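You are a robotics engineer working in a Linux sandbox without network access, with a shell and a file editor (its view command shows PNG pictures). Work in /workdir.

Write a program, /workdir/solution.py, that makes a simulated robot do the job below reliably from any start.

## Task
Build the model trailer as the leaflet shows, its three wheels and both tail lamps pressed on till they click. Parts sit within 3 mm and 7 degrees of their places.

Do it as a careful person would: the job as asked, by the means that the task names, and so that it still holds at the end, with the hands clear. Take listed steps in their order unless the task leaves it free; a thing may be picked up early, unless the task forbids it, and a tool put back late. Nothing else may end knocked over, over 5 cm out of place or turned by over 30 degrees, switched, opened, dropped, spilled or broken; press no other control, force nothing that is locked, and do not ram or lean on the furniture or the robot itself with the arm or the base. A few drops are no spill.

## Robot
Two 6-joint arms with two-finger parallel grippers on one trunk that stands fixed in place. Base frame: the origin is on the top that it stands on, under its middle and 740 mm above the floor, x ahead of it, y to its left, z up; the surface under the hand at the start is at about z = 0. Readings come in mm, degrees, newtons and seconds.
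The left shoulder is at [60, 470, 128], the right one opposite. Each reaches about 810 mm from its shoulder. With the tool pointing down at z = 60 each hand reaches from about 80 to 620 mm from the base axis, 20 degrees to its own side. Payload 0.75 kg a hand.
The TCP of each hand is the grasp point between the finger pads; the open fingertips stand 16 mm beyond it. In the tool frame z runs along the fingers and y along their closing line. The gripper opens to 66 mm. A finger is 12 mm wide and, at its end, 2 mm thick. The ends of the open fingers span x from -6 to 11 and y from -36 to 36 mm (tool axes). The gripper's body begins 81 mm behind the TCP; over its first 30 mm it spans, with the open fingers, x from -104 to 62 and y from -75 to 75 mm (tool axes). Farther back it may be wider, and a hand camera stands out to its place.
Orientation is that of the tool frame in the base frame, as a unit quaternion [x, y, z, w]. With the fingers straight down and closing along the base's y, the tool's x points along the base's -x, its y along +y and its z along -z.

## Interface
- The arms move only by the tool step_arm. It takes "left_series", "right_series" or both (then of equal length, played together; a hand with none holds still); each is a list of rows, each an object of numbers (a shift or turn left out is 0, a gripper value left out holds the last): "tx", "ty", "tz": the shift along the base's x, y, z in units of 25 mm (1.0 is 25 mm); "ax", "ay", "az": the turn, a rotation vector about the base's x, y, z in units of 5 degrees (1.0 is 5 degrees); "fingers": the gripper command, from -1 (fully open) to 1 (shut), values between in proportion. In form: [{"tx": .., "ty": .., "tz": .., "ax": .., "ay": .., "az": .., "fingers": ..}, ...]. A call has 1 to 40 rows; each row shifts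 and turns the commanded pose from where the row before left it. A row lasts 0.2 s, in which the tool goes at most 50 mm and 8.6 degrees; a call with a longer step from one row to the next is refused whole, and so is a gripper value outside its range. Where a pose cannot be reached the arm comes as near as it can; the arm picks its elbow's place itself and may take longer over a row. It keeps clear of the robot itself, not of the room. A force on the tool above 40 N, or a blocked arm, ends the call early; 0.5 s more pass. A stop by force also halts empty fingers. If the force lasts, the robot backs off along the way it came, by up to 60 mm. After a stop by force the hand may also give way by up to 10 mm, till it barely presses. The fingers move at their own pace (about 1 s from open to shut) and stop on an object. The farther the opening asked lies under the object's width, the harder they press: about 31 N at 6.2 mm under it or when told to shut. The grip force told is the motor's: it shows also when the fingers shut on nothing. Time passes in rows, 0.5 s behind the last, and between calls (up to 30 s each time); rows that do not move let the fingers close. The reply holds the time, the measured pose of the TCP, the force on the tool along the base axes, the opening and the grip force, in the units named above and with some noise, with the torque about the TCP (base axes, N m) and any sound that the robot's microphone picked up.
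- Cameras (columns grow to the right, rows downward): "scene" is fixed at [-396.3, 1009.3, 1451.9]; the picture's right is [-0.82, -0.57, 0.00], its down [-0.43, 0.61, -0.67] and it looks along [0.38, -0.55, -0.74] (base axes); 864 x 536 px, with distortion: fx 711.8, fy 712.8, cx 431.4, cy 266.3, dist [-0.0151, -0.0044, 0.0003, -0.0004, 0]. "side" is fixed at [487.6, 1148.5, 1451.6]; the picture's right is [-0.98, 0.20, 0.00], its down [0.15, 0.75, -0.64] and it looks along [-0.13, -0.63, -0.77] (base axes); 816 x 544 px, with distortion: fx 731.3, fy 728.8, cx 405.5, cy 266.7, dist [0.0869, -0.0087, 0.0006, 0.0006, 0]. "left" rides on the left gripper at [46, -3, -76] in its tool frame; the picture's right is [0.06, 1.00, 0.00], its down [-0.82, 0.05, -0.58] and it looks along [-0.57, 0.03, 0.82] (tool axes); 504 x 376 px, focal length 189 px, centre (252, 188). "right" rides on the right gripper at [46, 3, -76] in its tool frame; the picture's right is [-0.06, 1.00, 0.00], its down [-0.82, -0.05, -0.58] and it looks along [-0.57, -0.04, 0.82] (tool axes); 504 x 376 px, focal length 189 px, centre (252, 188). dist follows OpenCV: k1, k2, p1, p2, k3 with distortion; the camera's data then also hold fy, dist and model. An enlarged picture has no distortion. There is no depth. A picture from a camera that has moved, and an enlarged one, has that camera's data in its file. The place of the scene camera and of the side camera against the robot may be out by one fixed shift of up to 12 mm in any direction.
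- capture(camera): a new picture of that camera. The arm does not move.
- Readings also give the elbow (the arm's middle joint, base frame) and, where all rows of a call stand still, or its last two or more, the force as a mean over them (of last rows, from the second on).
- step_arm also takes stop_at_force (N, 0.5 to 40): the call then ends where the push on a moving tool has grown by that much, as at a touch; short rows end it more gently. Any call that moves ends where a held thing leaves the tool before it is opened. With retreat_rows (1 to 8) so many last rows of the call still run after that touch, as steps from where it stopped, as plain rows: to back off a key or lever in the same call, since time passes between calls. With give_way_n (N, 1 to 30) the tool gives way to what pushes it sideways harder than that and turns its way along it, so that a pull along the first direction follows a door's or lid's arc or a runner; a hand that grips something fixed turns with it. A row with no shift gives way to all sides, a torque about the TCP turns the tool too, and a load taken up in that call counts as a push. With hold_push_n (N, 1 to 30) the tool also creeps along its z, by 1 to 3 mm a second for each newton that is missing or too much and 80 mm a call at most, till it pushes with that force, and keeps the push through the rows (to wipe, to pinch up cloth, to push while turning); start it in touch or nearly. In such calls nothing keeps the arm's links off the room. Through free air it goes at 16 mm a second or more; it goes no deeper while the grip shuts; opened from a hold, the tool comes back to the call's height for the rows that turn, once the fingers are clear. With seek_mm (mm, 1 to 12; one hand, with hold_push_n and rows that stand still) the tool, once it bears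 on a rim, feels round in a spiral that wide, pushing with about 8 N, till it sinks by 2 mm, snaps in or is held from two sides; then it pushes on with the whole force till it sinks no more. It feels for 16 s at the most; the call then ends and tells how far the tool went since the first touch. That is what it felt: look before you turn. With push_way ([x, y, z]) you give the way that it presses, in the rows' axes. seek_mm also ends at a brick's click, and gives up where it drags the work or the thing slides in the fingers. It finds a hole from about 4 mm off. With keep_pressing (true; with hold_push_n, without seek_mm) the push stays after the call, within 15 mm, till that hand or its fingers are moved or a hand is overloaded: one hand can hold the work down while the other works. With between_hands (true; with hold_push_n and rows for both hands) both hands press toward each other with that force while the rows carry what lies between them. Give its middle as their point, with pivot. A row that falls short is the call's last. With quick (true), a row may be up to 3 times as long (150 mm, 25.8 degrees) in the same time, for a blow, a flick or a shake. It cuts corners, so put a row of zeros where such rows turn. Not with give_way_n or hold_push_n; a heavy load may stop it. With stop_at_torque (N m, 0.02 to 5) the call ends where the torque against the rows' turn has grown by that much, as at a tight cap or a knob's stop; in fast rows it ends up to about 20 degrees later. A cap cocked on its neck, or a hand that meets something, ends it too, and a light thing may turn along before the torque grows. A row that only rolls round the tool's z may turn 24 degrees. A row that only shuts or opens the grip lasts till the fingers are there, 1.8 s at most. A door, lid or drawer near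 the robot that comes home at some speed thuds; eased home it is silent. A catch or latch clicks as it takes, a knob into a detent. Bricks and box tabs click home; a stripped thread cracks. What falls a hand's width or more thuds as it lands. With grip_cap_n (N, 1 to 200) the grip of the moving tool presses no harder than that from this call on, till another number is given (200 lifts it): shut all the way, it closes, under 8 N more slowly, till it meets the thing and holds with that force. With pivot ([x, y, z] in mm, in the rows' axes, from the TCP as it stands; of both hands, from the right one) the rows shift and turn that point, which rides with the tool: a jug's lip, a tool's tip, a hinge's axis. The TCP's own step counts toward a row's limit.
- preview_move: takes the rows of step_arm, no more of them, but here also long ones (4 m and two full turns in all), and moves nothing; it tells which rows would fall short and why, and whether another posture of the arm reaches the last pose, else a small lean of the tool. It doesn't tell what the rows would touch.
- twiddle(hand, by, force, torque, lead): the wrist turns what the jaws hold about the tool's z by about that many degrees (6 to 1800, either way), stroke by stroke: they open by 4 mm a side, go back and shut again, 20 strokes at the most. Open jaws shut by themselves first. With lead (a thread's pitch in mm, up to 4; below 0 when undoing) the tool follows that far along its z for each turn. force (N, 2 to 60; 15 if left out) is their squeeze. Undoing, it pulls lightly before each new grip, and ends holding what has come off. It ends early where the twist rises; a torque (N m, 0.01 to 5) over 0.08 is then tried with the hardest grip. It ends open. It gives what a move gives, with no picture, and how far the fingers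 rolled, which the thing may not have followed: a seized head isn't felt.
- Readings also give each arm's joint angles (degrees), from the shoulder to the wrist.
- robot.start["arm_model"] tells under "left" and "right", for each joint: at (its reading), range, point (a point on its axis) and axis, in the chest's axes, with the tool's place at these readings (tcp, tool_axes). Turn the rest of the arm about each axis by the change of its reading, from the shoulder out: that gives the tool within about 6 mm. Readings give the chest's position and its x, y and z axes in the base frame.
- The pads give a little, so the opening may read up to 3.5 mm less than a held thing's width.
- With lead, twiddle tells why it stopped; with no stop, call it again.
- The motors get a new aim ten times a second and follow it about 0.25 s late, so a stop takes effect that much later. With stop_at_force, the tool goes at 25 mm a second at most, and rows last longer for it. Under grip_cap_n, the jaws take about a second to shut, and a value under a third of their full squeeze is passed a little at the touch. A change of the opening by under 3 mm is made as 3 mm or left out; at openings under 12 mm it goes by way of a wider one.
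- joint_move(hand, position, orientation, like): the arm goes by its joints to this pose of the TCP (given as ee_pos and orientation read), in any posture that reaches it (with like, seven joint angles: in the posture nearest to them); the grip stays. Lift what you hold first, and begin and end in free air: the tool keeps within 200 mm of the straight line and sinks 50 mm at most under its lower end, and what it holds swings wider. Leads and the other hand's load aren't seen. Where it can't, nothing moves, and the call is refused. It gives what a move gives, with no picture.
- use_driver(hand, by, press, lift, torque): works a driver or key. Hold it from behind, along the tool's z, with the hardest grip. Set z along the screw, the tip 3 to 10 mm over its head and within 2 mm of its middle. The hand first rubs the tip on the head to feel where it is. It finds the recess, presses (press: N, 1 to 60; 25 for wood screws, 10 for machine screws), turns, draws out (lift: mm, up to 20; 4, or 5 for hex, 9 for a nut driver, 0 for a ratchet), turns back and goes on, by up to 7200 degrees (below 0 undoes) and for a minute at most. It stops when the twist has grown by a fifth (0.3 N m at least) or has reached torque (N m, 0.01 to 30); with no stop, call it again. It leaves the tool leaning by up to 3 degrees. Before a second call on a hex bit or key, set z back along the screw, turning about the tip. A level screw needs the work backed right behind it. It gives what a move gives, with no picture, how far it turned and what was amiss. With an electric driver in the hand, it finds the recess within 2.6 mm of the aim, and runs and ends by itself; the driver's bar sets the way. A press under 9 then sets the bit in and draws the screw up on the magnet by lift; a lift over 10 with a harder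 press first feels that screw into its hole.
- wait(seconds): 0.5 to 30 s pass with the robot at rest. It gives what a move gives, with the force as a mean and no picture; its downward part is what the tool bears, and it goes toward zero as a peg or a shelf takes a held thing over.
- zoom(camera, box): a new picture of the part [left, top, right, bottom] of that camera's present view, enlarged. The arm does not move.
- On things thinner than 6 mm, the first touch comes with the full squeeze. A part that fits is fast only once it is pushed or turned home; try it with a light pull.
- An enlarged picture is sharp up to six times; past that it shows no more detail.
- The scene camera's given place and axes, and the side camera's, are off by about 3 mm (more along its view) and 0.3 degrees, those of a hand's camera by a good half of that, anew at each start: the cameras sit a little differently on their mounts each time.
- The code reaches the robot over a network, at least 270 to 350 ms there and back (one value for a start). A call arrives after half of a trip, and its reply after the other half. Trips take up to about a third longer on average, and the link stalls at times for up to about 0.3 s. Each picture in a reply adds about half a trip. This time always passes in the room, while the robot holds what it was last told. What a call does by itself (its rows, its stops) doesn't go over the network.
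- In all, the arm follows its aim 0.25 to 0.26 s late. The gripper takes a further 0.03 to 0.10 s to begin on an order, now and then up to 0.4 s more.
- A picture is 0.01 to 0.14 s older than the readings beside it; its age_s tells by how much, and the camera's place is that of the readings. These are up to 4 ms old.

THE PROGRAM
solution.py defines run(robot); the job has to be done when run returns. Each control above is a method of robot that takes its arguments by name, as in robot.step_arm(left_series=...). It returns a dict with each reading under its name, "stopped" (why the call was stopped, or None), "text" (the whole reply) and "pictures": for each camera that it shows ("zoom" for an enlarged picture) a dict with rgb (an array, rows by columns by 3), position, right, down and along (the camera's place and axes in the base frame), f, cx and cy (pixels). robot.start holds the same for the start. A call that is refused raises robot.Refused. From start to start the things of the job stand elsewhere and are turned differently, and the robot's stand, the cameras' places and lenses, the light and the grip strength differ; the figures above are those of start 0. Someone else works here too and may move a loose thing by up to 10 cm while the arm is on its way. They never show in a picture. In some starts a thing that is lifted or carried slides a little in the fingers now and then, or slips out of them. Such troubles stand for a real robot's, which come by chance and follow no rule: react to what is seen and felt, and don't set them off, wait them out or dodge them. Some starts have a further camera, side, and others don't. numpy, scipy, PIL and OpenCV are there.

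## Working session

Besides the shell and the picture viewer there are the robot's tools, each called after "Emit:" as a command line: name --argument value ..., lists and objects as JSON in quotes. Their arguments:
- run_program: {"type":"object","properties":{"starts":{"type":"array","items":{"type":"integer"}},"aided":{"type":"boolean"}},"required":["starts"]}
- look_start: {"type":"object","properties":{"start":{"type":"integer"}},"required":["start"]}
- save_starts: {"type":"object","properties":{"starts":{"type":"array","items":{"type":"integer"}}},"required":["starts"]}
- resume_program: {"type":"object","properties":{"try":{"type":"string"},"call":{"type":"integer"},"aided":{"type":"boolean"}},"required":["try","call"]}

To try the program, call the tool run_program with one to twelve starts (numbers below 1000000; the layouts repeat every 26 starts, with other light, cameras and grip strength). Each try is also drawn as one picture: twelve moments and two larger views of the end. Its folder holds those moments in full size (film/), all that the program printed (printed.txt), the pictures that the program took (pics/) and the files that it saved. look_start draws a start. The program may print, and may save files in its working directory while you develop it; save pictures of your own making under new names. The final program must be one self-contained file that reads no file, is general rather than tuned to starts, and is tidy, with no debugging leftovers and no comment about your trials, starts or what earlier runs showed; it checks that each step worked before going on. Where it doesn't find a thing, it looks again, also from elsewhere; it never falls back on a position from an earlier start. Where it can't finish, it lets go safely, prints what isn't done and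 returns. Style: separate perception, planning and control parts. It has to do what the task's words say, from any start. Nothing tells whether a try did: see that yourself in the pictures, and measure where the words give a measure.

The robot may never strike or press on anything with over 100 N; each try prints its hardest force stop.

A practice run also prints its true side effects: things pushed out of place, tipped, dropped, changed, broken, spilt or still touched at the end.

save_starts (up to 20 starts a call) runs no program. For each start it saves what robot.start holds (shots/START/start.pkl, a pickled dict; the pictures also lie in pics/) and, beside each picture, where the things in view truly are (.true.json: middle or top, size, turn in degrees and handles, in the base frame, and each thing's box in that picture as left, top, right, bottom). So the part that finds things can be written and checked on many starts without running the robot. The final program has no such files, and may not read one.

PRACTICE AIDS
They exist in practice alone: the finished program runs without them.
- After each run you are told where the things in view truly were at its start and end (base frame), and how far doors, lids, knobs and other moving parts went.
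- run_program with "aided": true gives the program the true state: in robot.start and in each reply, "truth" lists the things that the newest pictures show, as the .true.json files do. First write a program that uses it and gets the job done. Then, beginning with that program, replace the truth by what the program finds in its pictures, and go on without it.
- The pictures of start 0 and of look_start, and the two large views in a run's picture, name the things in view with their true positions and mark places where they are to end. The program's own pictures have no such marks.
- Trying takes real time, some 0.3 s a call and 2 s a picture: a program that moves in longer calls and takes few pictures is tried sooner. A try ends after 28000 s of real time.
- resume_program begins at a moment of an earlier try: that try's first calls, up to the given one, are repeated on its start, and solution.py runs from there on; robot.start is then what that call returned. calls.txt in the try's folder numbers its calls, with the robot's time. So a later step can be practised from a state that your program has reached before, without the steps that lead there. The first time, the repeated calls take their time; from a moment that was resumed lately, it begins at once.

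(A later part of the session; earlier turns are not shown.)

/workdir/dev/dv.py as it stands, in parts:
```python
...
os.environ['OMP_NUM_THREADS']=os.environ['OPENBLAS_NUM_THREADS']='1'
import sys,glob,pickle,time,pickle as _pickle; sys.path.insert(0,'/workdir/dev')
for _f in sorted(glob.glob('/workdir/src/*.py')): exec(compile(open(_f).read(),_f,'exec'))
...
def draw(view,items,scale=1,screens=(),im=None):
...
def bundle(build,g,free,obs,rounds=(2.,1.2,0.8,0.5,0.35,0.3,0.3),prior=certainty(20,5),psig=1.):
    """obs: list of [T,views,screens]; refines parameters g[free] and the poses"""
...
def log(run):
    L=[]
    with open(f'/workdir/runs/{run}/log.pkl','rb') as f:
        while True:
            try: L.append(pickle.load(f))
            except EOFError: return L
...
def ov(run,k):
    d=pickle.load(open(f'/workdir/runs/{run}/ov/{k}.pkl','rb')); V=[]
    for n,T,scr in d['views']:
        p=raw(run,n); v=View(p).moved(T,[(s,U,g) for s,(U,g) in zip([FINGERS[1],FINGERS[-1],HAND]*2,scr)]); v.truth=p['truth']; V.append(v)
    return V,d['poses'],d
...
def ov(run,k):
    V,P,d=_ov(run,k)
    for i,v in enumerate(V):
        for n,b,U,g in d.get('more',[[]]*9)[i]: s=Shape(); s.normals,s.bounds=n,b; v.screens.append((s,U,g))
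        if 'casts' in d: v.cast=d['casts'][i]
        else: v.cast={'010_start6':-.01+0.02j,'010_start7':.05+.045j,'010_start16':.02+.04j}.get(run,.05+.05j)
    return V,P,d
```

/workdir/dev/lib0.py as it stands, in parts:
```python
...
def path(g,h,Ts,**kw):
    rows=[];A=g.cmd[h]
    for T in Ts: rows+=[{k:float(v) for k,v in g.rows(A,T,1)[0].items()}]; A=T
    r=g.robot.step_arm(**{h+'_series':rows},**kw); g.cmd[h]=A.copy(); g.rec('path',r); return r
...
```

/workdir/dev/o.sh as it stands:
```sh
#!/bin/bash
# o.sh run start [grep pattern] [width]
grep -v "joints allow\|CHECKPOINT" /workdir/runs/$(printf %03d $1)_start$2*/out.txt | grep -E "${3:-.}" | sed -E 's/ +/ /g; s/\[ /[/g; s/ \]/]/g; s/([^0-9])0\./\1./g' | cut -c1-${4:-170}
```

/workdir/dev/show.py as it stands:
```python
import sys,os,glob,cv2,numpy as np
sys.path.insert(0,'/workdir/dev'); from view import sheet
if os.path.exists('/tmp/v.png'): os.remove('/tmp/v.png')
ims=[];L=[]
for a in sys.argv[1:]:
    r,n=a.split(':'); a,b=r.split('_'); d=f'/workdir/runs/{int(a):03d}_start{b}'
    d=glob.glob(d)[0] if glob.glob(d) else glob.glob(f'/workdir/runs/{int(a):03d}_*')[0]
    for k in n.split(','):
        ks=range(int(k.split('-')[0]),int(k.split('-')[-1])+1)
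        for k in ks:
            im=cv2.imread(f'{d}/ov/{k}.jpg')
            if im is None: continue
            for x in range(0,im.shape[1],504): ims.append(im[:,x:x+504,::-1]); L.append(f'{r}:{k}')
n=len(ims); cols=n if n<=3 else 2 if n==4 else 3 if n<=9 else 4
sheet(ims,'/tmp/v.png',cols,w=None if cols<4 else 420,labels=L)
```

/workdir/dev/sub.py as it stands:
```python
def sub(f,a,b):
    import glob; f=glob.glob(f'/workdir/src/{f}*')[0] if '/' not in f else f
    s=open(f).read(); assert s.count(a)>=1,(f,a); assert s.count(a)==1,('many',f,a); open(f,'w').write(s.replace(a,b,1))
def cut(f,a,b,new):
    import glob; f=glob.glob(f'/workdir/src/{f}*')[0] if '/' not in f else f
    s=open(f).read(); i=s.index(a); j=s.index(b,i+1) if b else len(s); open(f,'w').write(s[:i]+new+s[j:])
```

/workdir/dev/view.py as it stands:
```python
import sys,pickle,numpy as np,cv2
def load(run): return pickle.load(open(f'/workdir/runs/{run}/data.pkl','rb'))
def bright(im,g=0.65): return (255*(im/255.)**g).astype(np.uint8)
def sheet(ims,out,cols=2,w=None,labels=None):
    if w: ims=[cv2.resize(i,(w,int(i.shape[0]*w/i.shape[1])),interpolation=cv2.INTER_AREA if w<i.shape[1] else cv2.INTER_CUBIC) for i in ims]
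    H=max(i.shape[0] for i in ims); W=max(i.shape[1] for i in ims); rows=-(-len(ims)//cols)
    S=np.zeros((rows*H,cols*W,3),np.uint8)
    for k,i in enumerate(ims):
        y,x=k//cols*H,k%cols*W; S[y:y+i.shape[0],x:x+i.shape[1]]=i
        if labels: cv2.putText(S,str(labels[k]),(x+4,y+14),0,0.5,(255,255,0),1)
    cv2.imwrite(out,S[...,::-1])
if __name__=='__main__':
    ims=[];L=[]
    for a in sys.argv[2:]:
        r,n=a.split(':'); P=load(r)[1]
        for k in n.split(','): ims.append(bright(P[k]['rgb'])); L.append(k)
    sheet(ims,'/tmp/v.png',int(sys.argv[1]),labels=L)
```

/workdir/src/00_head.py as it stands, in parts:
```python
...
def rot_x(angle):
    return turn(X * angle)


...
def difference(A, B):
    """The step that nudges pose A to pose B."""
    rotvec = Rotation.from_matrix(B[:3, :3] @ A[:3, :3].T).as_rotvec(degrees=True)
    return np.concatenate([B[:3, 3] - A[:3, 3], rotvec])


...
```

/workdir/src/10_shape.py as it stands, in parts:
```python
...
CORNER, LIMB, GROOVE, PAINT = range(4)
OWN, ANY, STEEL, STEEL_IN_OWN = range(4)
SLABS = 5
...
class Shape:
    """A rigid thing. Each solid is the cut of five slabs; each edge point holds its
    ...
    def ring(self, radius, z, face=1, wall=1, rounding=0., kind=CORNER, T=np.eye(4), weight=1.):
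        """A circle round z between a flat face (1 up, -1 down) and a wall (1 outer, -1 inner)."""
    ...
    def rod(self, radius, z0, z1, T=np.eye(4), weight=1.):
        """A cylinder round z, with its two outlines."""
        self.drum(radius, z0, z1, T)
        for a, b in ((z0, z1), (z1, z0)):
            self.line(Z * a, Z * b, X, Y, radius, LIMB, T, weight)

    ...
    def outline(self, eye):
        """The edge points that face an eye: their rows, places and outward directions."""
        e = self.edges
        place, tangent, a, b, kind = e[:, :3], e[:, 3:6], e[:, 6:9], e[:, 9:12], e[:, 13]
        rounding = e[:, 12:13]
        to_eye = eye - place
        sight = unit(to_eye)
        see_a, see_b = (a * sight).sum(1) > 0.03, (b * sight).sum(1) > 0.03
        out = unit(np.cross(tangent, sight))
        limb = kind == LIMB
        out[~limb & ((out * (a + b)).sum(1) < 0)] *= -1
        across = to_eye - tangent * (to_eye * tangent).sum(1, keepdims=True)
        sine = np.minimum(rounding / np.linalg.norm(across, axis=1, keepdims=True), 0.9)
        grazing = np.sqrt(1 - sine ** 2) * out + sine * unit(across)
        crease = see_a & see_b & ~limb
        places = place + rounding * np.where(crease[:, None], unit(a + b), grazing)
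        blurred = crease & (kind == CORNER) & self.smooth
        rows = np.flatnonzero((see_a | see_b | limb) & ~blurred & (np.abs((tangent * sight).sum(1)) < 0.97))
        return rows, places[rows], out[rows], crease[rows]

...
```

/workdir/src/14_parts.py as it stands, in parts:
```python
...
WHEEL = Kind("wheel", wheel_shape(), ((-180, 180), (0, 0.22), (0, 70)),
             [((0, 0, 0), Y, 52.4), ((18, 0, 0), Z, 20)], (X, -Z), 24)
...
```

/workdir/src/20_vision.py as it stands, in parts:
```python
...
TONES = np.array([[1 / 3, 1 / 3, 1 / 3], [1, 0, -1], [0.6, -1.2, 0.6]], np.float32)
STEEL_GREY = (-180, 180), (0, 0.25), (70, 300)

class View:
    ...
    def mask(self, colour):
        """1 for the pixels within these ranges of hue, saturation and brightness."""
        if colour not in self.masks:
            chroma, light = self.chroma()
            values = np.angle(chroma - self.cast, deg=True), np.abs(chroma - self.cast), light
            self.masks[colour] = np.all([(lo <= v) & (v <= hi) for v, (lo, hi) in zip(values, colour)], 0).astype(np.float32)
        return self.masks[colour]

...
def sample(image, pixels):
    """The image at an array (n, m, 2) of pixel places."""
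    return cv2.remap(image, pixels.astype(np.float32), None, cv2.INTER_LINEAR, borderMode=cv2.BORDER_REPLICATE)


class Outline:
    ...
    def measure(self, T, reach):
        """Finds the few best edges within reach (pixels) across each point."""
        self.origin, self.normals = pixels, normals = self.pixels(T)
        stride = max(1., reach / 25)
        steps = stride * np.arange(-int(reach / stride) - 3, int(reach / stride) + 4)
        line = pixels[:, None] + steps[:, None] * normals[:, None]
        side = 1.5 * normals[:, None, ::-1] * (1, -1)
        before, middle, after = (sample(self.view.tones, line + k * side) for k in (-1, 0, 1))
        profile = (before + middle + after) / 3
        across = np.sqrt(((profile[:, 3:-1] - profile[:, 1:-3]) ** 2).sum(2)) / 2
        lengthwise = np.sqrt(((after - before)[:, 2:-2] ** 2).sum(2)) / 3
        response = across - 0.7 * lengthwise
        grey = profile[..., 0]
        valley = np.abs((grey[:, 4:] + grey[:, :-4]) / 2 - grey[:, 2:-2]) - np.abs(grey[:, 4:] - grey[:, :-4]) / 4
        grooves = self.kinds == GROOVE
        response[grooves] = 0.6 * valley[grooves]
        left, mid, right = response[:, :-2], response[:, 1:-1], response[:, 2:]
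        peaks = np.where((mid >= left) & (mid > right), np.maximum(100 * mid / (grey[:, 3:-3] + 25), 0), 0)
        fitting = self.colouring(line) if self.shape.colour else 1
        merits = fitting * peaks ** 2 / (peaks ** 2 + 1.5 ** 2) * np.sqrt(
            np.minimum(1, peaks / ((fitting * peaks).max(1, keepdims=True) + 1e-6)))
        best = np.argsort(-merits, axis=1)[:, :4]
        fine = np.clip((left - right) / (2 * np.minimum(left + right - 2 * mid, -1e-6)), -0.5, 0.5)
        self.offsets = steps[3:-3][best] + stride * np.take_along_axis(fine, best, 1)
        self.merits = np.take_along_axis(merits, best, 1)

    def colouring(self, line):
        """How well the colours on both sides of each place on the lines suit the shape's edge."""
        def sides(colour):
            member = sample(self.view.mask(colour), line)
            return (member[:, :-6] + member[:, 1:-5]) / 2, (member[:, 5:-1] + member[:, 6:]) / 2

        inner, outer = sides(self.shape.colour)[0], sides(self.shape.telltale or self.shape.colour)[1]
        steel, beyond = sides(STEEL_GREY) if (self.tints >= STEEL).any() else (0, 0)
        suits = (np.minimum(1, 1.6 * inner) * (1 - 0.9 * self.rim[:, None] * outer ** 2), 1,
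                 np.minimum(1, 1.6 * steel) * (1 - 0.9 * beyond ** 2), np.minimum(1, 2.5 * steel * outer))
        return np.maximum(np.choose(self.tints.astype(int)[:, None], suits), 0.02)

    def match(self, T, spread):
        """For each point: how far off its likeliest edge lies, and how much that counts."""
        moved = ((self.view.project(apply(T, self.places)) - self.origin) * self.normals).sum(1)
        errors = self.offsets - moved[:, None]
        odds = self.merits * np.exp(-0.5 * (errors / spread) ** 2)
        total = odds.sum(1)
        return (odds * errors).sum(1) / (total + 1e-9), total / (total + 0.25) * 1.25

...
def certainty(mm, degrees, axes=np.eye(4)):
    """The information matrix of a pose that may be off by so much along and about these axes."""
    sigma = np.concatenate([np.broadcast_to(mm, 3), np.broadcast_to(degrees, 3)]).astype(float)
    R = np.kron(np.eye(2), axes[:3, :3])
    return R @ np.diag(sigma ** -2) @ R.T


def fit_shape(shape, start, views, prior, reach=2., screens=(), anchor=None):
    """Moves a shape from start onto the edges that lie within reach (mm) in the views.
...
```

Emit:
run_program --starts '[0,3,4]' --aided true

```text
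start 0: the program ran to its end; ended at 350 s after 181 calls; force stops 0; side effects: none; picture: runs/016_start0/film.png
truly, at the start (base frame, mm): trailer chassis middle [226.0, -16.0, 46.0], turned 41.0 degrees; trailer mudguard middle [472.0, 371.0, 13.0], turned 97.0 degrees; long side board middle [370.0, 350.0, 22.0], turned -90.0 degrees; short end board middle [370.0, 224.0, 22.0], turned -90.0 degrees; jerry can middle [250.0, -220.0, 26.0], turned -125.0 degrees; trailer mudguard middle [157.0, 301.0, 13.0], turned 22.0 degrees; long side board middle [430.0, 350.0, 22.0], turned -90.0 degrees; short end board middle [430.0, 224.0, 22.0], turned -90.0 degrees; jerry can middle [172.0, -206.0, 20.0], turned -178.0 degrees; model gas bottle middle [143.0, -262.0, 19.0], turned 160.0 degrees; model tool chest middle [299.0, -262.0, 18.0], turned -87.0 degrees; roof rack middle [413.0, -326.0, 21.0], turned -87.0 degrees; roof tent case middle [306.0, -382.0, 16.0], turned -87.0 degrees; trailer wheel middle [235.0, 393.0, 32.0], turned -90.0 degrees; trailer wheel middle [235.0, 308.0, 32.0], turned -90.0 degrees; trailer wheel middle [235.0, 223.0, 32.0], turned -90.0 degrees
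truly, at the end (base frame, mm): trailer chassis middle [275.0, 25.0, 46.0], turned -179.0 degrees; trailer mudguard middle [472.0, 371.0, 13.0], turned 97.0 degrees; long side board middle [370.0, 350.0, 22.0], turned -90.0 degrees; short end board middle [370.0, 224.0, 22.0], turned -90.0 degrees; jerry can middle [250.0, -220.0, 26.0], turned -125.0 degrees; trailer mudguard middle [157.0, 301.0, 13.0], turned 22.0 degrees; long side board middle [430.0, 350.0, 22.0], turned -90.0 degrees; short end board middle [430.0, 224.0, 22.0], turned -90.0 degrees; jerry can middle [172.0, -206.0, 20.0], turned -178.0 degrees; model gas bottle middle [143.0, -262.0, 19.0], turned 160.0 degrees; model tool chest middle [299.0, -262.0, 18.0], turned -87.0 degrees; roof rack middle [413.0, -326.0, 21.0], turned -87.0 degrees; roof tent case middle [306.0, -382.0, 16.0], turned -87.0 degrees; trailer wheel middle [218.0, 97.0, 26.0], turned 1.0 degrees; trailer wheel middle [221.0, -89.0, 14.0], turned -169.0 degrees; trailer wheel middle [216.0, -128.0, 27.0], turned 175.0 degrees

start 3: the program ran to its end; ended at 215 s after 99 calls; force stops 0; side effects: none; picture: runs/016_start3/film.png
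truly, at the start (base frame, mm): trailer chassis middle [347.0, -32.0, 46.0], turned 33.0 degrees; trailer mudguard middle [350.0, 322.0, 15.0], turned -90.0 degrees; long side board middle [420.0, 300.0, 22.0], turned -90.0 degrees; short end board middle [420.0, 174.0, 22.0], turned -90.0 degrees; jerry can middle [266.0, -283.0, 26.0], turned -91.0 degrees; trailer mudguard middle [205.0, 283.0, 13.0], turned -156.0 degrees; long side board middle [480.0, 300.0, 22.0], turned -90.0 degrees; short end board middle [480.0, 174.0, 22.0], turned -90.0 degrees; jerry can middle [199.0, -277.0, 7.0], turned 100.0 degrees; model gas bottle middle [195.0, -307.0, 19.0], turned 84.0 degrees; model tool chest middle [330.0, -314.0, 18.0], turned -91.0 degrees; roof rack middle [439.0, -386.0, 21.0], turned -91.0 degrees; roof tent case middle [329.0, -434.0, 16.0], turned -91.0 degrees; trailer wheel middle [286.0, 343.0, 32.0], turned -90.0 degrees; trailer wheel middle [286.0, 258.0, 32.0], turned -90.0 degrees; trailer wheel middle [286.0, 173.0, 32.0], turned -90.0 degrees
truly, at the end (base frame, mm): trailer chassis middle [307.0, -43.0, 46.0], turned 99.0 degrees; trailer mudguard middle [350.0, 322.0, 15.0], turned -90.0 degrees; long side board middle [420.0, 300.0, 22.0], turned -90.0 degrees; short end board middle [420.0, 174.0, 22.0], turned -90.0 degrees; jerry can middle [266.0, -283.0, 26.0], turned -91.0 degrees; trailer mudguard middle [205.0, 283.0, 13.0], turned -156.0 degrees; long side board middle [480.0, 300.0, 22.0], turned -90.0 degrees; short end board middle [480.0, 174.0, 22.0], turned -90.0 degrees; jerry can middle [199.0, -277.0, 7.0], turned 100.0 degrees; model gas bottle middle [195.0, -307.0, 19.0], turned 84.0 degrees; model tool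 chest middle [330.0, -314.0, 18.0], turned -91.0 degrees; roof rack middle [439.0, -386.0, 21.0], turned -91.0 degrees; roof tent case middle [329.0, -434.0, 16.0], turned -91.0 degrees; trailer wheel middle [286.0, 343.0, 32.0], turned -90.0 degrees; trailer wheel middle [286.0, 258.0, 32.0], turned -90.0 degrees; trailer wheel middle [286.0, 173.0, 32.0], turned -90.0 degrees

start 4: the program ran to its end; ended at 437 s after 217 calls; force stops 1, the hardest at 40 N; side effects: none; picture: runs/016_start4/film.png
truly, at the start (base frame, mm): trailer chassis middle [339.0, 1.0, 46.0], turned -91.0 degrees; trailer mudguard middle [300.0, 372.0, 15.0], turned -90.0 degrees; long side board middle [370.0, 350.0, 22.0], turned -90.0 degrees; short end board middle [370.0, 224.0, 22.0], turned -90.0 degrees; jerry can middle [220.0, -230.0, 26.0], turned -90.0 degrees; trailer mudguard middle [153.0, 237.0, 13.0], turned -33.0 degrees; long side board middle [430.0, 350.0, 22.0], turned -90.0 degrees; short end board middle [430.0, 224.0, 22.0], turned -90.0 degrees; jerry can middle [167.0, -208.0, 20.0], turned 121.0 degrees; model gas bottle middle [220.0, -332.0, 25.0], turned -90.0 degrees; model tool chest middle [285.0, -260.0, 18.0], turned -90.0 degrees; roof rack middle [395.0, -330.0, 21.0], turned -90.0 degrees; roof tent case middle [285.0, -380.0, 16.0], turned -90.0 degrees; trailer wheel middle [235.0, 393.0, 32.0], turned -90.0 degrees; trailer wheel middle [235.0, 308.0, 32.0], turned -90.0 degrees; trailer wheel middle [235.0, 223.0, 32.0], turned -90.0 degrees
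truly, at the end (base frame, mm): trailer chassis middle [282.0, 19.0, 46.0], turned 179.0 degrees; trailer mudguard middle [300.0, 372.0, 15.0], turned -90.0 degrees; long side board middle [370.0, 350.0, 22.0], turned -90.0 degrees; short end board middle [370.0, 224.0, 22.0], turned -90.0 degrees; jerry can middle [220.0, -230.0, 26.0], turned -90.0 degrees; trailer mudguard middle [153.0, 237.0, 13.0], turned -33.0 degrees; long side board middle [430.0, 350.0, 22.0], turned -90.0 degrees; short end board middle [430.0, 224.0, 22.0], turned -90.0 degrees; jerry can middle [167.0, -208.0, 20.0], turned 121.0 degrees; model gas bottle middle [220.0, -332.0, 25.0], turned -90.0 degrees; model tool chest middle [285.0, -260.0, 18.0], turned -90.0 degrees; roof rack middle [395.0, -330.0, 21.0], turned -90.0 degrees; roof tent case middle [285.0, -380.0, 16.0], turned -90.0 degrees; trailer wheel middle [489.0, -114.0, 26.0], turned 178.0 degrees; trailer wheel middle [235.0, 308.0, 32.0], turned -90.0 degrees; trailer wheel middle [213.0, -74.0, 25.0], turned 180.0 degrees
```

```bash
cd /workdir; dev/o.sh 16 0 "." 210 | grep -v "sight\|found\|nofind\|survey" | head -90
```

```text
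#8 12s fingers True [-1.69 .68 3.7]
#27 60s fingers True [-.13 .69 .63]
#39 93s calibrated [4. 3. 1. 2. 5. 2. 2. 2. 1. 1. 1. 2. 1.] [278.49 19.95] 40.35
#80 155s missing {}
#80 155s bring left 51 [. . -1.] 29 [225. 22. 10.] 180.00
#84 170s track left .88 677 [-.54 -.14 .1 -.08 . -.05] [ov49]
#88 178s gripped chassis 50.50 [-1.55 .24 -.51 .11 .03 -.06]
#90 187s carried 50.50 [-3.6 10.4 -2.5]
#95 196s track left .86 677 [1.64 1.32 -.15 .15 -.08 .15] [ov50]
#95 196s === plan left wheel left 36.36 20 [-1. . .] [-67. 17. 100. . 65. -67.]
#99 213s refit wheel .58 [.64 .04 .95 -.02 -3.37 1.09] [ov51]
#102 219s gripped 19.50 20 miss [.87 -.91 1.39 -.22 -.3 .16] moved [.16 .56 -.4 -.09 .08 .49]
#105 229s track right .92 670 [-.03 .11 -.12 .03 .1 .11] [ov52]
#111 233s gauge .70 off [-1.12 -1.07 23.39 .26 .5 .] inhand [-2.19 .13 -.24 .79 .23 -.41] [.94 .9] moved [-.01 .04 -.01] cams [-.09 -.58 .34 -.13] [ov53]
#116 238s gauge .75 off [.27 1. 12.75 .58 -. .] inhand [.21 -.08 -.29 .77 3.94 .25] [.93 .88] moved [-.05 .02 -.01] cams [-.25 -.52 .55 -.21] [ov54]
#116 238s align [.28 -. -1.22 .58 . .] gap 1.75 error 1.25
#121 242s gauge .77 off [.33 -.93 12.79 1.15 -.04 -.] inhand [-.07 -.17 .08 .58 2.04 .35] [.94 .89] moved [.01 -.04 -.01] cams [-.2 -.57 .41 -.2] [ov55]
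#121 242s align [.34 . .51 1.15 . .04] gap 1.79 error .62
#126 245s gauge .78 off [.94 -1.05 12.91 1.51 -.08 -.] inhand [.07 -.12 -.08 .34 3.56 .21] [.94 .89] moved [.01 .1 -.01] cams [-.02 -.63 .35 -.19] [ov56]
#126 245s align [.97 . .5 1.51 . .08] gap 1.92 error 1.09
#131 249s gauge .78 off [.07 -1.02 13.34 1.57 -.27 -.] inhand [.03 -.08 -.05 .17 4.05 .27] [.94 .88] moved [.15 -.1 .01] cams [-.15 -.46 .23 -.21] [ov57]
#131 249s align [.16 . .44 1.57 . .27] gap 2.35 error .47
#136 254s gauge .74 off [-1.25 -.59 6.33 3.51 -.34 -.] inhand [.15 -.05 -.32 .07 5.71 .28] [.93 .89] moved [. .02 -.] cams [-.37 -.43 .35 -.18] [ov58]
#136 254s ENTER left wheel 0 sunk 4.67
#144 266s inspect left wheel .73 off [-8.78 -1.15 3. 1.06 -.59 .] [.94 .9] moved [.04 -.15 .04] cams [-.31 -.48 .36 -.12] [ov59]
#144 266s === plan right wheel left 36.12 20 [-1. . .] [-73. 42. 59. . 82. 107.]
#148 280s refit wheel .56 [.74 .13 .69 -.19 -3.55 .1] [ov60]
#151 287s gripped 19.50 20 miss [.6 -1.2 .15 -.48 -.11 -.1] moved [.44 .2 -.16 -.17 -.02 .08]
#154 296s track right .85 622 [.19 .59 -.19 .03 .07 .15] [ov61]
#160 300s gauge .23 off [-1.9 .21 18.06 -1.17 .16 -.] inhand [-1.9 -.45 -1.19 .75 -28.15 -.01] [.9 .87] moved [-.1 -.16 -.05] cams [-.13 -.14 .47 .04] [ov62]
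#160 300s TROUBLE the wheel was not seen in the fingers
#162 307s === plan right wheel left 36.37 20 [-1. . .] [-73. 42. 59. . 82. 107.]
#165 316s refit wheel .57 [.67 .21 .76 -.03 -3.42 1.22] [ov63]
#168 322s gripped 19.50 20 miss [.4 -1.81 1.23 -.06 -.04 -.15] moved [.11 .2 -.4 -. . .08]
#171 331s track right .84 631 [-.06 .06 -.06 .02 .08 -.02] [ov64]
#177 336s gauge .43 off [-1.49 -48.55 37.52 3.85 1.03 .] inhand [-1.82 -1.3 -1.59 2.6 4.3 .77] [.85 .83] moved [.01 -.05 -.01] cams [.62 .15 .59 -.14] [ov65]
#177 336s TROUBLE the wheel was not seen in the fingers
#181 350s Traceback (most recent call last):
 File "solution.py", line 2023, in run
 press_wheels(scene); checkpoint(scene,'pressed')
 ~~~~~~~~~~~~^^^^^^^
 File "solution.py", line 1883, in press_wheels
 wheel = scene.chassis @ scene.mounted[seat]
 ~~~~~~~~~~~~~^^^^^^
KeyError: <<run_path>.Seat object at 0x7fe14e998550>
```

```bash
cd /workdir && dev/o.sh 16 3 "." 210 | grep -v "sight\|found\|nofind\|survey" | tail -n +4 | head -30;  dev/o.sh 16 4 "." 150 | grep -v "sight\|found\|nofind\|survey\|align" | tail -n +4 | head -60; python dev/show.py 16_0:53,58,59,62,65
```

```text
#88 184s missing {}
#88 184s bring right 51 [. .26 -.97] 41 [225. 22. 10.] 180.00
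#92 198s track right .94 718 [-.21 .08 -.27 .07 -.01 .] [ov54]
#96 206s gripped chassis 50.60 [.83 -.93 1.37 .18 -.06 -.19]
#98 214s TEXT stopped in row 20 (right hand): the held thing left the tool; the commanded pose is now the measured one 
#99 215s Traceback (most recent call last):
 File "solution.py", line 2021, in run
 bring_chassis(scene); checkpoint(scene,'brought')
 ~~~~~~~~~~~~~^^^^^^^
 File "solution.py", line 1760, in bring_chassis
 arm.follow([arm.joints(T @ hold) for T in poses[1:]])
 ~~~~~~~~~~^^^^^^^^^^^^^^^^^^^^^^^^^^^^^^^^^^^^^^^^^^^
 File "solution.py", line 1287, in follow
 self.play(aims + aims[-1:] * rest, gap)
 ~~~~~~~~~^^^^^^^^^^^^^^^^^^^^^^^^^^^^^^
 File "solution.py", line 1280, in play
 self.rig.step({self: rows[k:k + 40]})
 ~~~~~~~~~~~~~^^^^^^^^^^^^^^^^^^^^^^^^
 File "solution.py", line 1221, in step
 raise Trouble(f"the robot stopped: {stopped}")
<run_path>.Trouble: the robot stopped: stopped in row 20 (right hand): the held thing left the tool; the commanded pose is now the measured one
#80 159s missing {}
#80 159s bring right 51 [. . -1.] 19 [225. 22. 10.] -180.00
#84 172s track right .89 665 [-.13 -.03 -.06 .02 .04 .02] [ov48]
#88 180s gripped chassis 50.60 [-.9 .71 -.38 -.15 -.03 .27]
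#90 187s carried 50.60 [-4. -11.2 -3.5]
#95 195s track right .90 684 [-.14 -2.53 .22 -.05 -.07 -.28] [ov49]
#95 195s === plan left wheel left 36.32 20 [-1. . .] [-67. 18. 100. -2. 62. -68.]
#99 208s refit wheel .51 [.14 -.8 .41 -.01 -.83 -.15] [ov50]
#99 208s TROUBLE the wheel is not where it was seen
#99 208s === plan left wheel left 36.74 20 [-1. . .] [-67. 18. 100. -2. 62. -68.]
#102 217s refit wheel .53 [-.04 .03 .77 .04 -.85 .13] [ov51]
#102 217s TROUBLE the wheel is not where it was seen
#102 217s === plan right wheel left 36.41 20 [-1. . .] [-73. 42. 59. -2. 79. 105.]
#106 226s refit wheel .58 [.3 .55 1.92 .05 -4.18 1.41] [ov52]
#109 232s gripped 19.40 20 miss [-.47 -.99 .32 -.12 .09 -.29] moved [.18 . -.41 -.16 . -.01]
#112 241s track right .85 640 [.44 -.05 .22 -.04 -.05 -.01] [ov53]
#118 245s gauge .40 off [-.43 -.06 19.61 -2.52 1.77 .] inhand [1.93 -1.65 -1.13 2.23 -2.13 1.28] [.88 .91] moved [-.02 -.08 -.03] cams [-.27 .24 .26 .
#118 245s TROUBLE the wheel was not seen in the fingers
#202 402s === plan right wheel left 36.21 20 [-1. . .] [-72. 42. 59. -2. 79. -74.]
#206 412s refit wheel .72 [-.46 -.98 .73 -.29 2.45 -.48] [ov113]
#209 418s gripped 19.20 20 miss [.75 -.11 -.03 . -.03 -.05] moved [.28 .89 -.49 .18 -.07 .56]
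#212 428s track right .84 622 [.14 -.25 -.03 -.03 -.04 -.2] [ov114]
#214 432s TEXT stopped in row 9 (left hand): the force on the tool passed its limit at 40 N (the readings are from after the stop); the commanded pose
#215 433s TROUBLE the robot stopped: stopped in row 9 (left hand): the force on the tool passed its limit at 40 N (the readings are from after the sto
#217 437s Traceback (most recent call last):
 File "solution.py", line 2023, in run
 press_wheels(scene); checkpoint(scene,'pressed')
 ~~~~~~~~~~~~^^^^^^^
 File "solution.py", line 1883, in press_wheels
 wheel = scene.chassis @ scene.mounted[seat]
 ~~~~~~~~~~~~~^^^^^^
KeyError: <<run_path>.Seat object at 0x7fe512d9d940>
```

View /tmp/v.png

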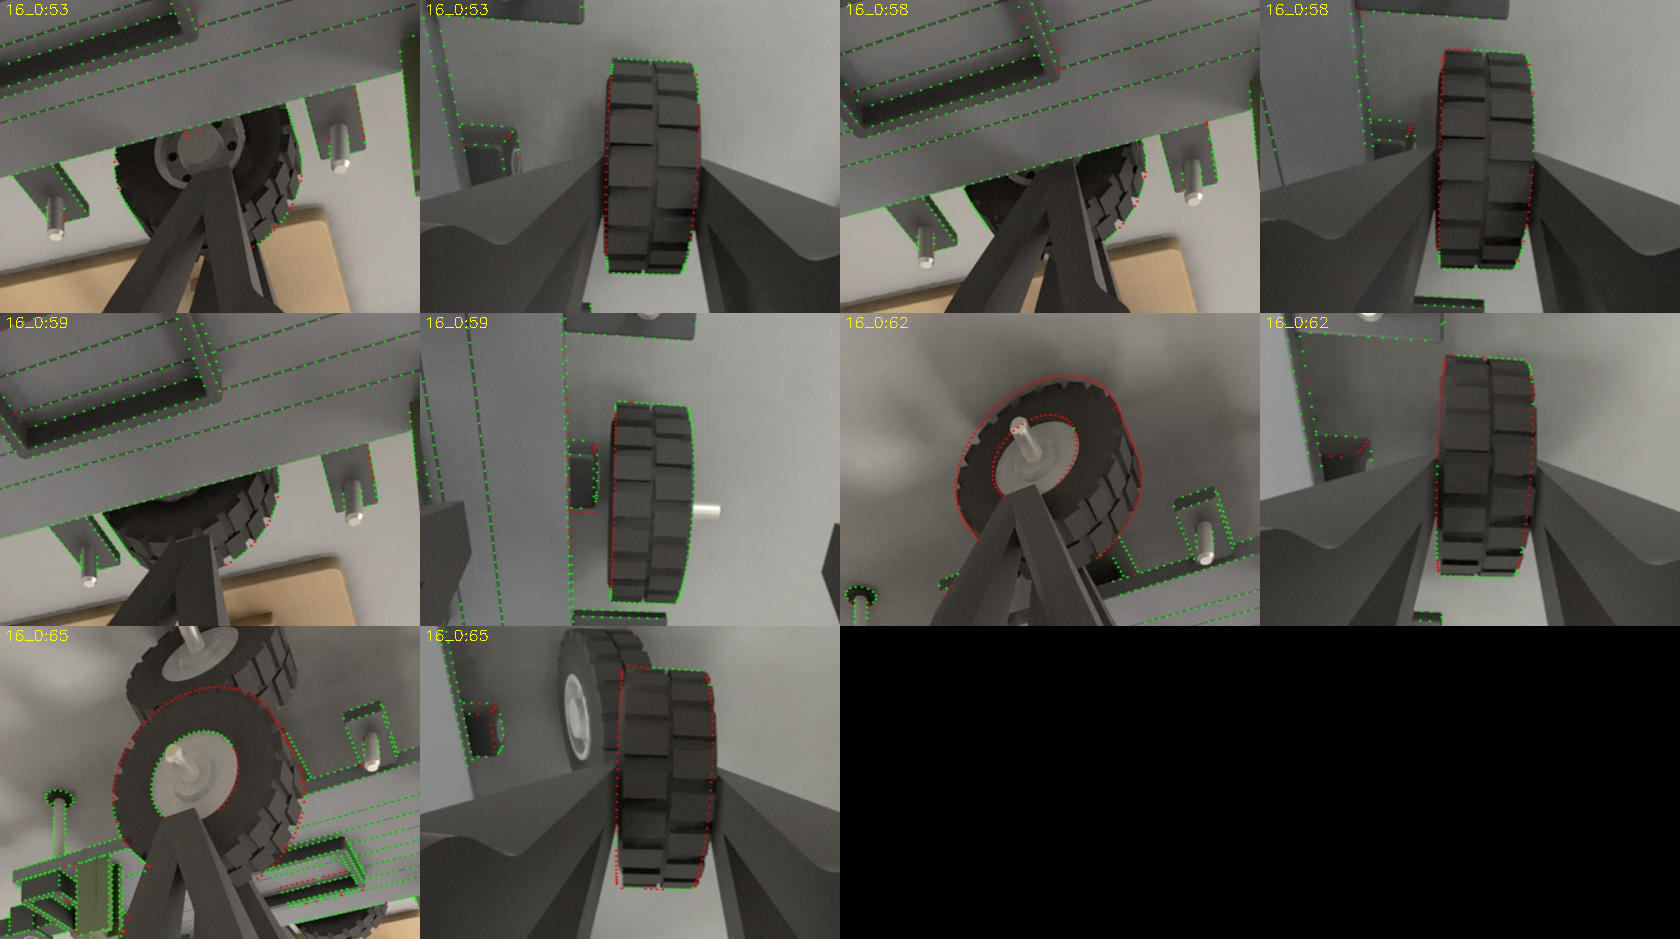

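```bash
cd /workdir && cat > /tmp/e.py <<'E'
import sys; sys.path.insert(0,'/workdir/dev')
from sub import *
sub('10','OWN, ANY, STEEL, STEEL_IN_OWN = range(4)','OWN, ANY, DARKER, LIGHTER, STEEL = range(5)')
sub('10','''        rows = np.flatnonzero((see_a | see_b | limb) & ~blurred &''','''        blurred |= (kind == PAINT) & ((a * sight).sum(1) < 0.3)
        rows = np.flatnonzero((see_a | see_b | limb) & ~blurred &''')
sub('20','STEEL_GREY = (-180, 180), (0, 0.25), (70, 300)','STEEL_GREY = (-180, 180), (0, 0.25), (40, 300)')
sub('20','self.colouring(line) if','self.colouring(line, grey) if')
cut('20','    def colouring','    def match','''    def colouring(self, line, grey):
        """How well the colours on both sides of each place on the lines suit the shape's edge."""
        def sides(values):
            return (values[:, :-6] + values[:, 1:-5]) / 2, (values[:, 5:-1] + values[:, 6:]) / 2

        def shares(colour):
            return sides(sample(self.view.mask(colour), line))

        own = np.minimum(1, 1.6 * shares(self.shape.colour)[0])
        beyond = shares(self.shape.telltale or self.shape.colour)[1]
        steel = np.minimum(1, 1.6 * shares(STEEL_GREY)[0]) if (self.tints == STEEL).any() else 0
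        darkening = np.subtract(*sides(np.log(grey + 8))[::-1]) / 0.2
        suits = own * (1 - 0.9 * self.rim[:, None] * beyond ** 2), 1, own * darkening, -darkening, steel
        return np.clip(np.choose(self.tints.astype(int)[:, None], suits), 0.02, 1)

''')
E
python /tmp/e.py; cat > /tmp/a.py <<'E'
exec(open('/workdir/dev/dv.py').read())
def build(g):
    s = Shape(1.5, smooth=True); s.colour=WHEEL.shape.colour; s.telltale=WHEEL.shape.telltale
    s.tint=DARKER
    s.rod(g['r'], -9.2, 9.2)
    for face in (1, -1): s.ring(g['r2'], face * g['h'], face, 1, 0.1, weight=0.4)
    s.tint = LIGHTER
    s.ring(g['ro'], g['zo'], kind=PAINT, weight=1.5)
    s.ring(g['ri'], g['zi'], -1, kind=PAINT, weight=1.5)
    s.tint = STEEL
    s.rod(g['rs'], -20.5, -12, weight=3)
    s.ring(g['rs'], g['zs'], -1, 1, 0.5, weight=2)
    return s
g=dict(r=26.1,r2=26,h=8.9,ro=13.25,zo=9.4,ri=11.5,zi=-9.4,rs=2,zs=-21)
S=build(g); obs=[]
for run,ks in (('016_start0',[51,53,54,55,58,59,60,62,63,65]),('016_start4',[50,51,52,54])):
    for k in ks:
        V,P,d=ov(run,k); T=P[-1]@rot_x(180)
        f=fit_shape(S,T,V,certainty(5,5),4); f2=fit_shape(S,P[-1],V,certainty(5,5),4); print(k,round(f.support,2),round(f2.support,2),difference(T,f.T)[:3]); obs.append([f.T,V,()])
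g=bundle(build,g,list(g),[o for o in obs if len(o[1])>1])
S=build(g)
sheet([draw(v,[(S,o[0])]) for i in (0,1,5,7,9,13) for o in [obs[i]] for v in o[1]],'/tmp/v.png',4,w=440)
E
python /tmp/a.py
```

```text
Traceback (most recent call last):
  File "/tmp/a.py", line 1, in <module>
    exec(open('/workdir/dev/dv.py').read())
    ~~~~^^^^^^^^^^^^^^^^^^^^^^^^^^^^^^^^^^^
  File "<string>", line 4, in <module>
  File "/workdir/src/14_parts.py", line 109, in <module>
    WHEEL = Kind("wheel", wheel_shape(), ((-180, 180), (0, 0.22), (0, 70)),
                          ~~~~~~~~~~~^^
  File "/workdir/src/14_parts.py", line 22, in wheel_shape
    s.tint = STEEL_IN_OWN
             ^^^^^^^^^^^^
NameError: name 'STEEL_IN_OWN' is not defined
```

View /tmp/v.png

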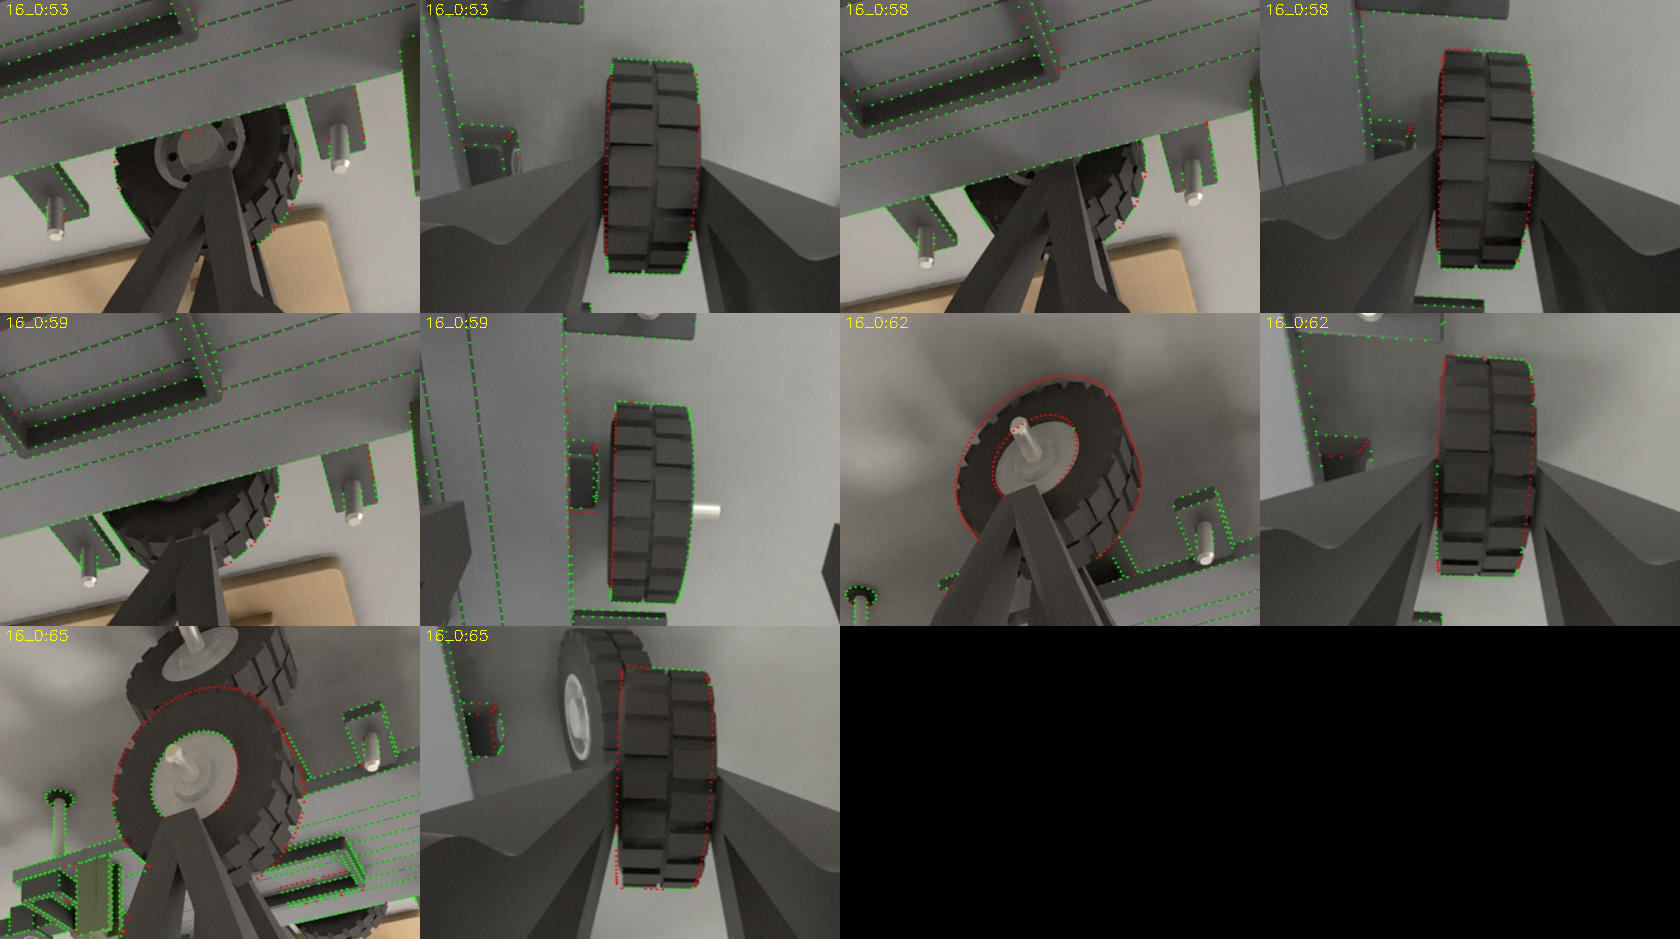

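```bash
cd /workdir && sed -i 's/STEEL_IN_OWN/LIGHTER/' src/14_parts.py && rm /tmp/v.png; python /tmp/a.py
```

```text
51 0.54 0.44 [-0.68  0.04  0.43]
53 0.63 0.6 [-0.09 -0.15 -0.25]
54 0.64 0.75 [-0.07 -0.32 -0.15]
55 0.64 0.73 [-0.06 -0.45 -0.14]
58 0.74 0.79 [-0.03 -0.79 -0.01]
59 0.6 0.61 [0.54 0.56 1.7 ]
60 0.73 0.43 [-1.22  0.01  0.1 ]
62 0.63 0.51 [-0.12 -0.34  0.26]
63 0.61 0.42 [-0.6  -0.03  0.17]
65 0.44 0.52 [ 0.06  1.29 -0.32]
50 0.6 0.42 [-0.65  0.07  0.69]
51 0.71 0.46 [-0.64 -0.04  0.65]
52 0.65 0.37 [-0.57 -0.05  0.13]
54 0.62 0.53 [-0.06  1.23 -0.15]
r=25.93, r2=25.73, h=9.33, ro=12.45, zo=11.43?, ri=13.15, zi=-8.40, rs=2.02, zs=-21.22
```

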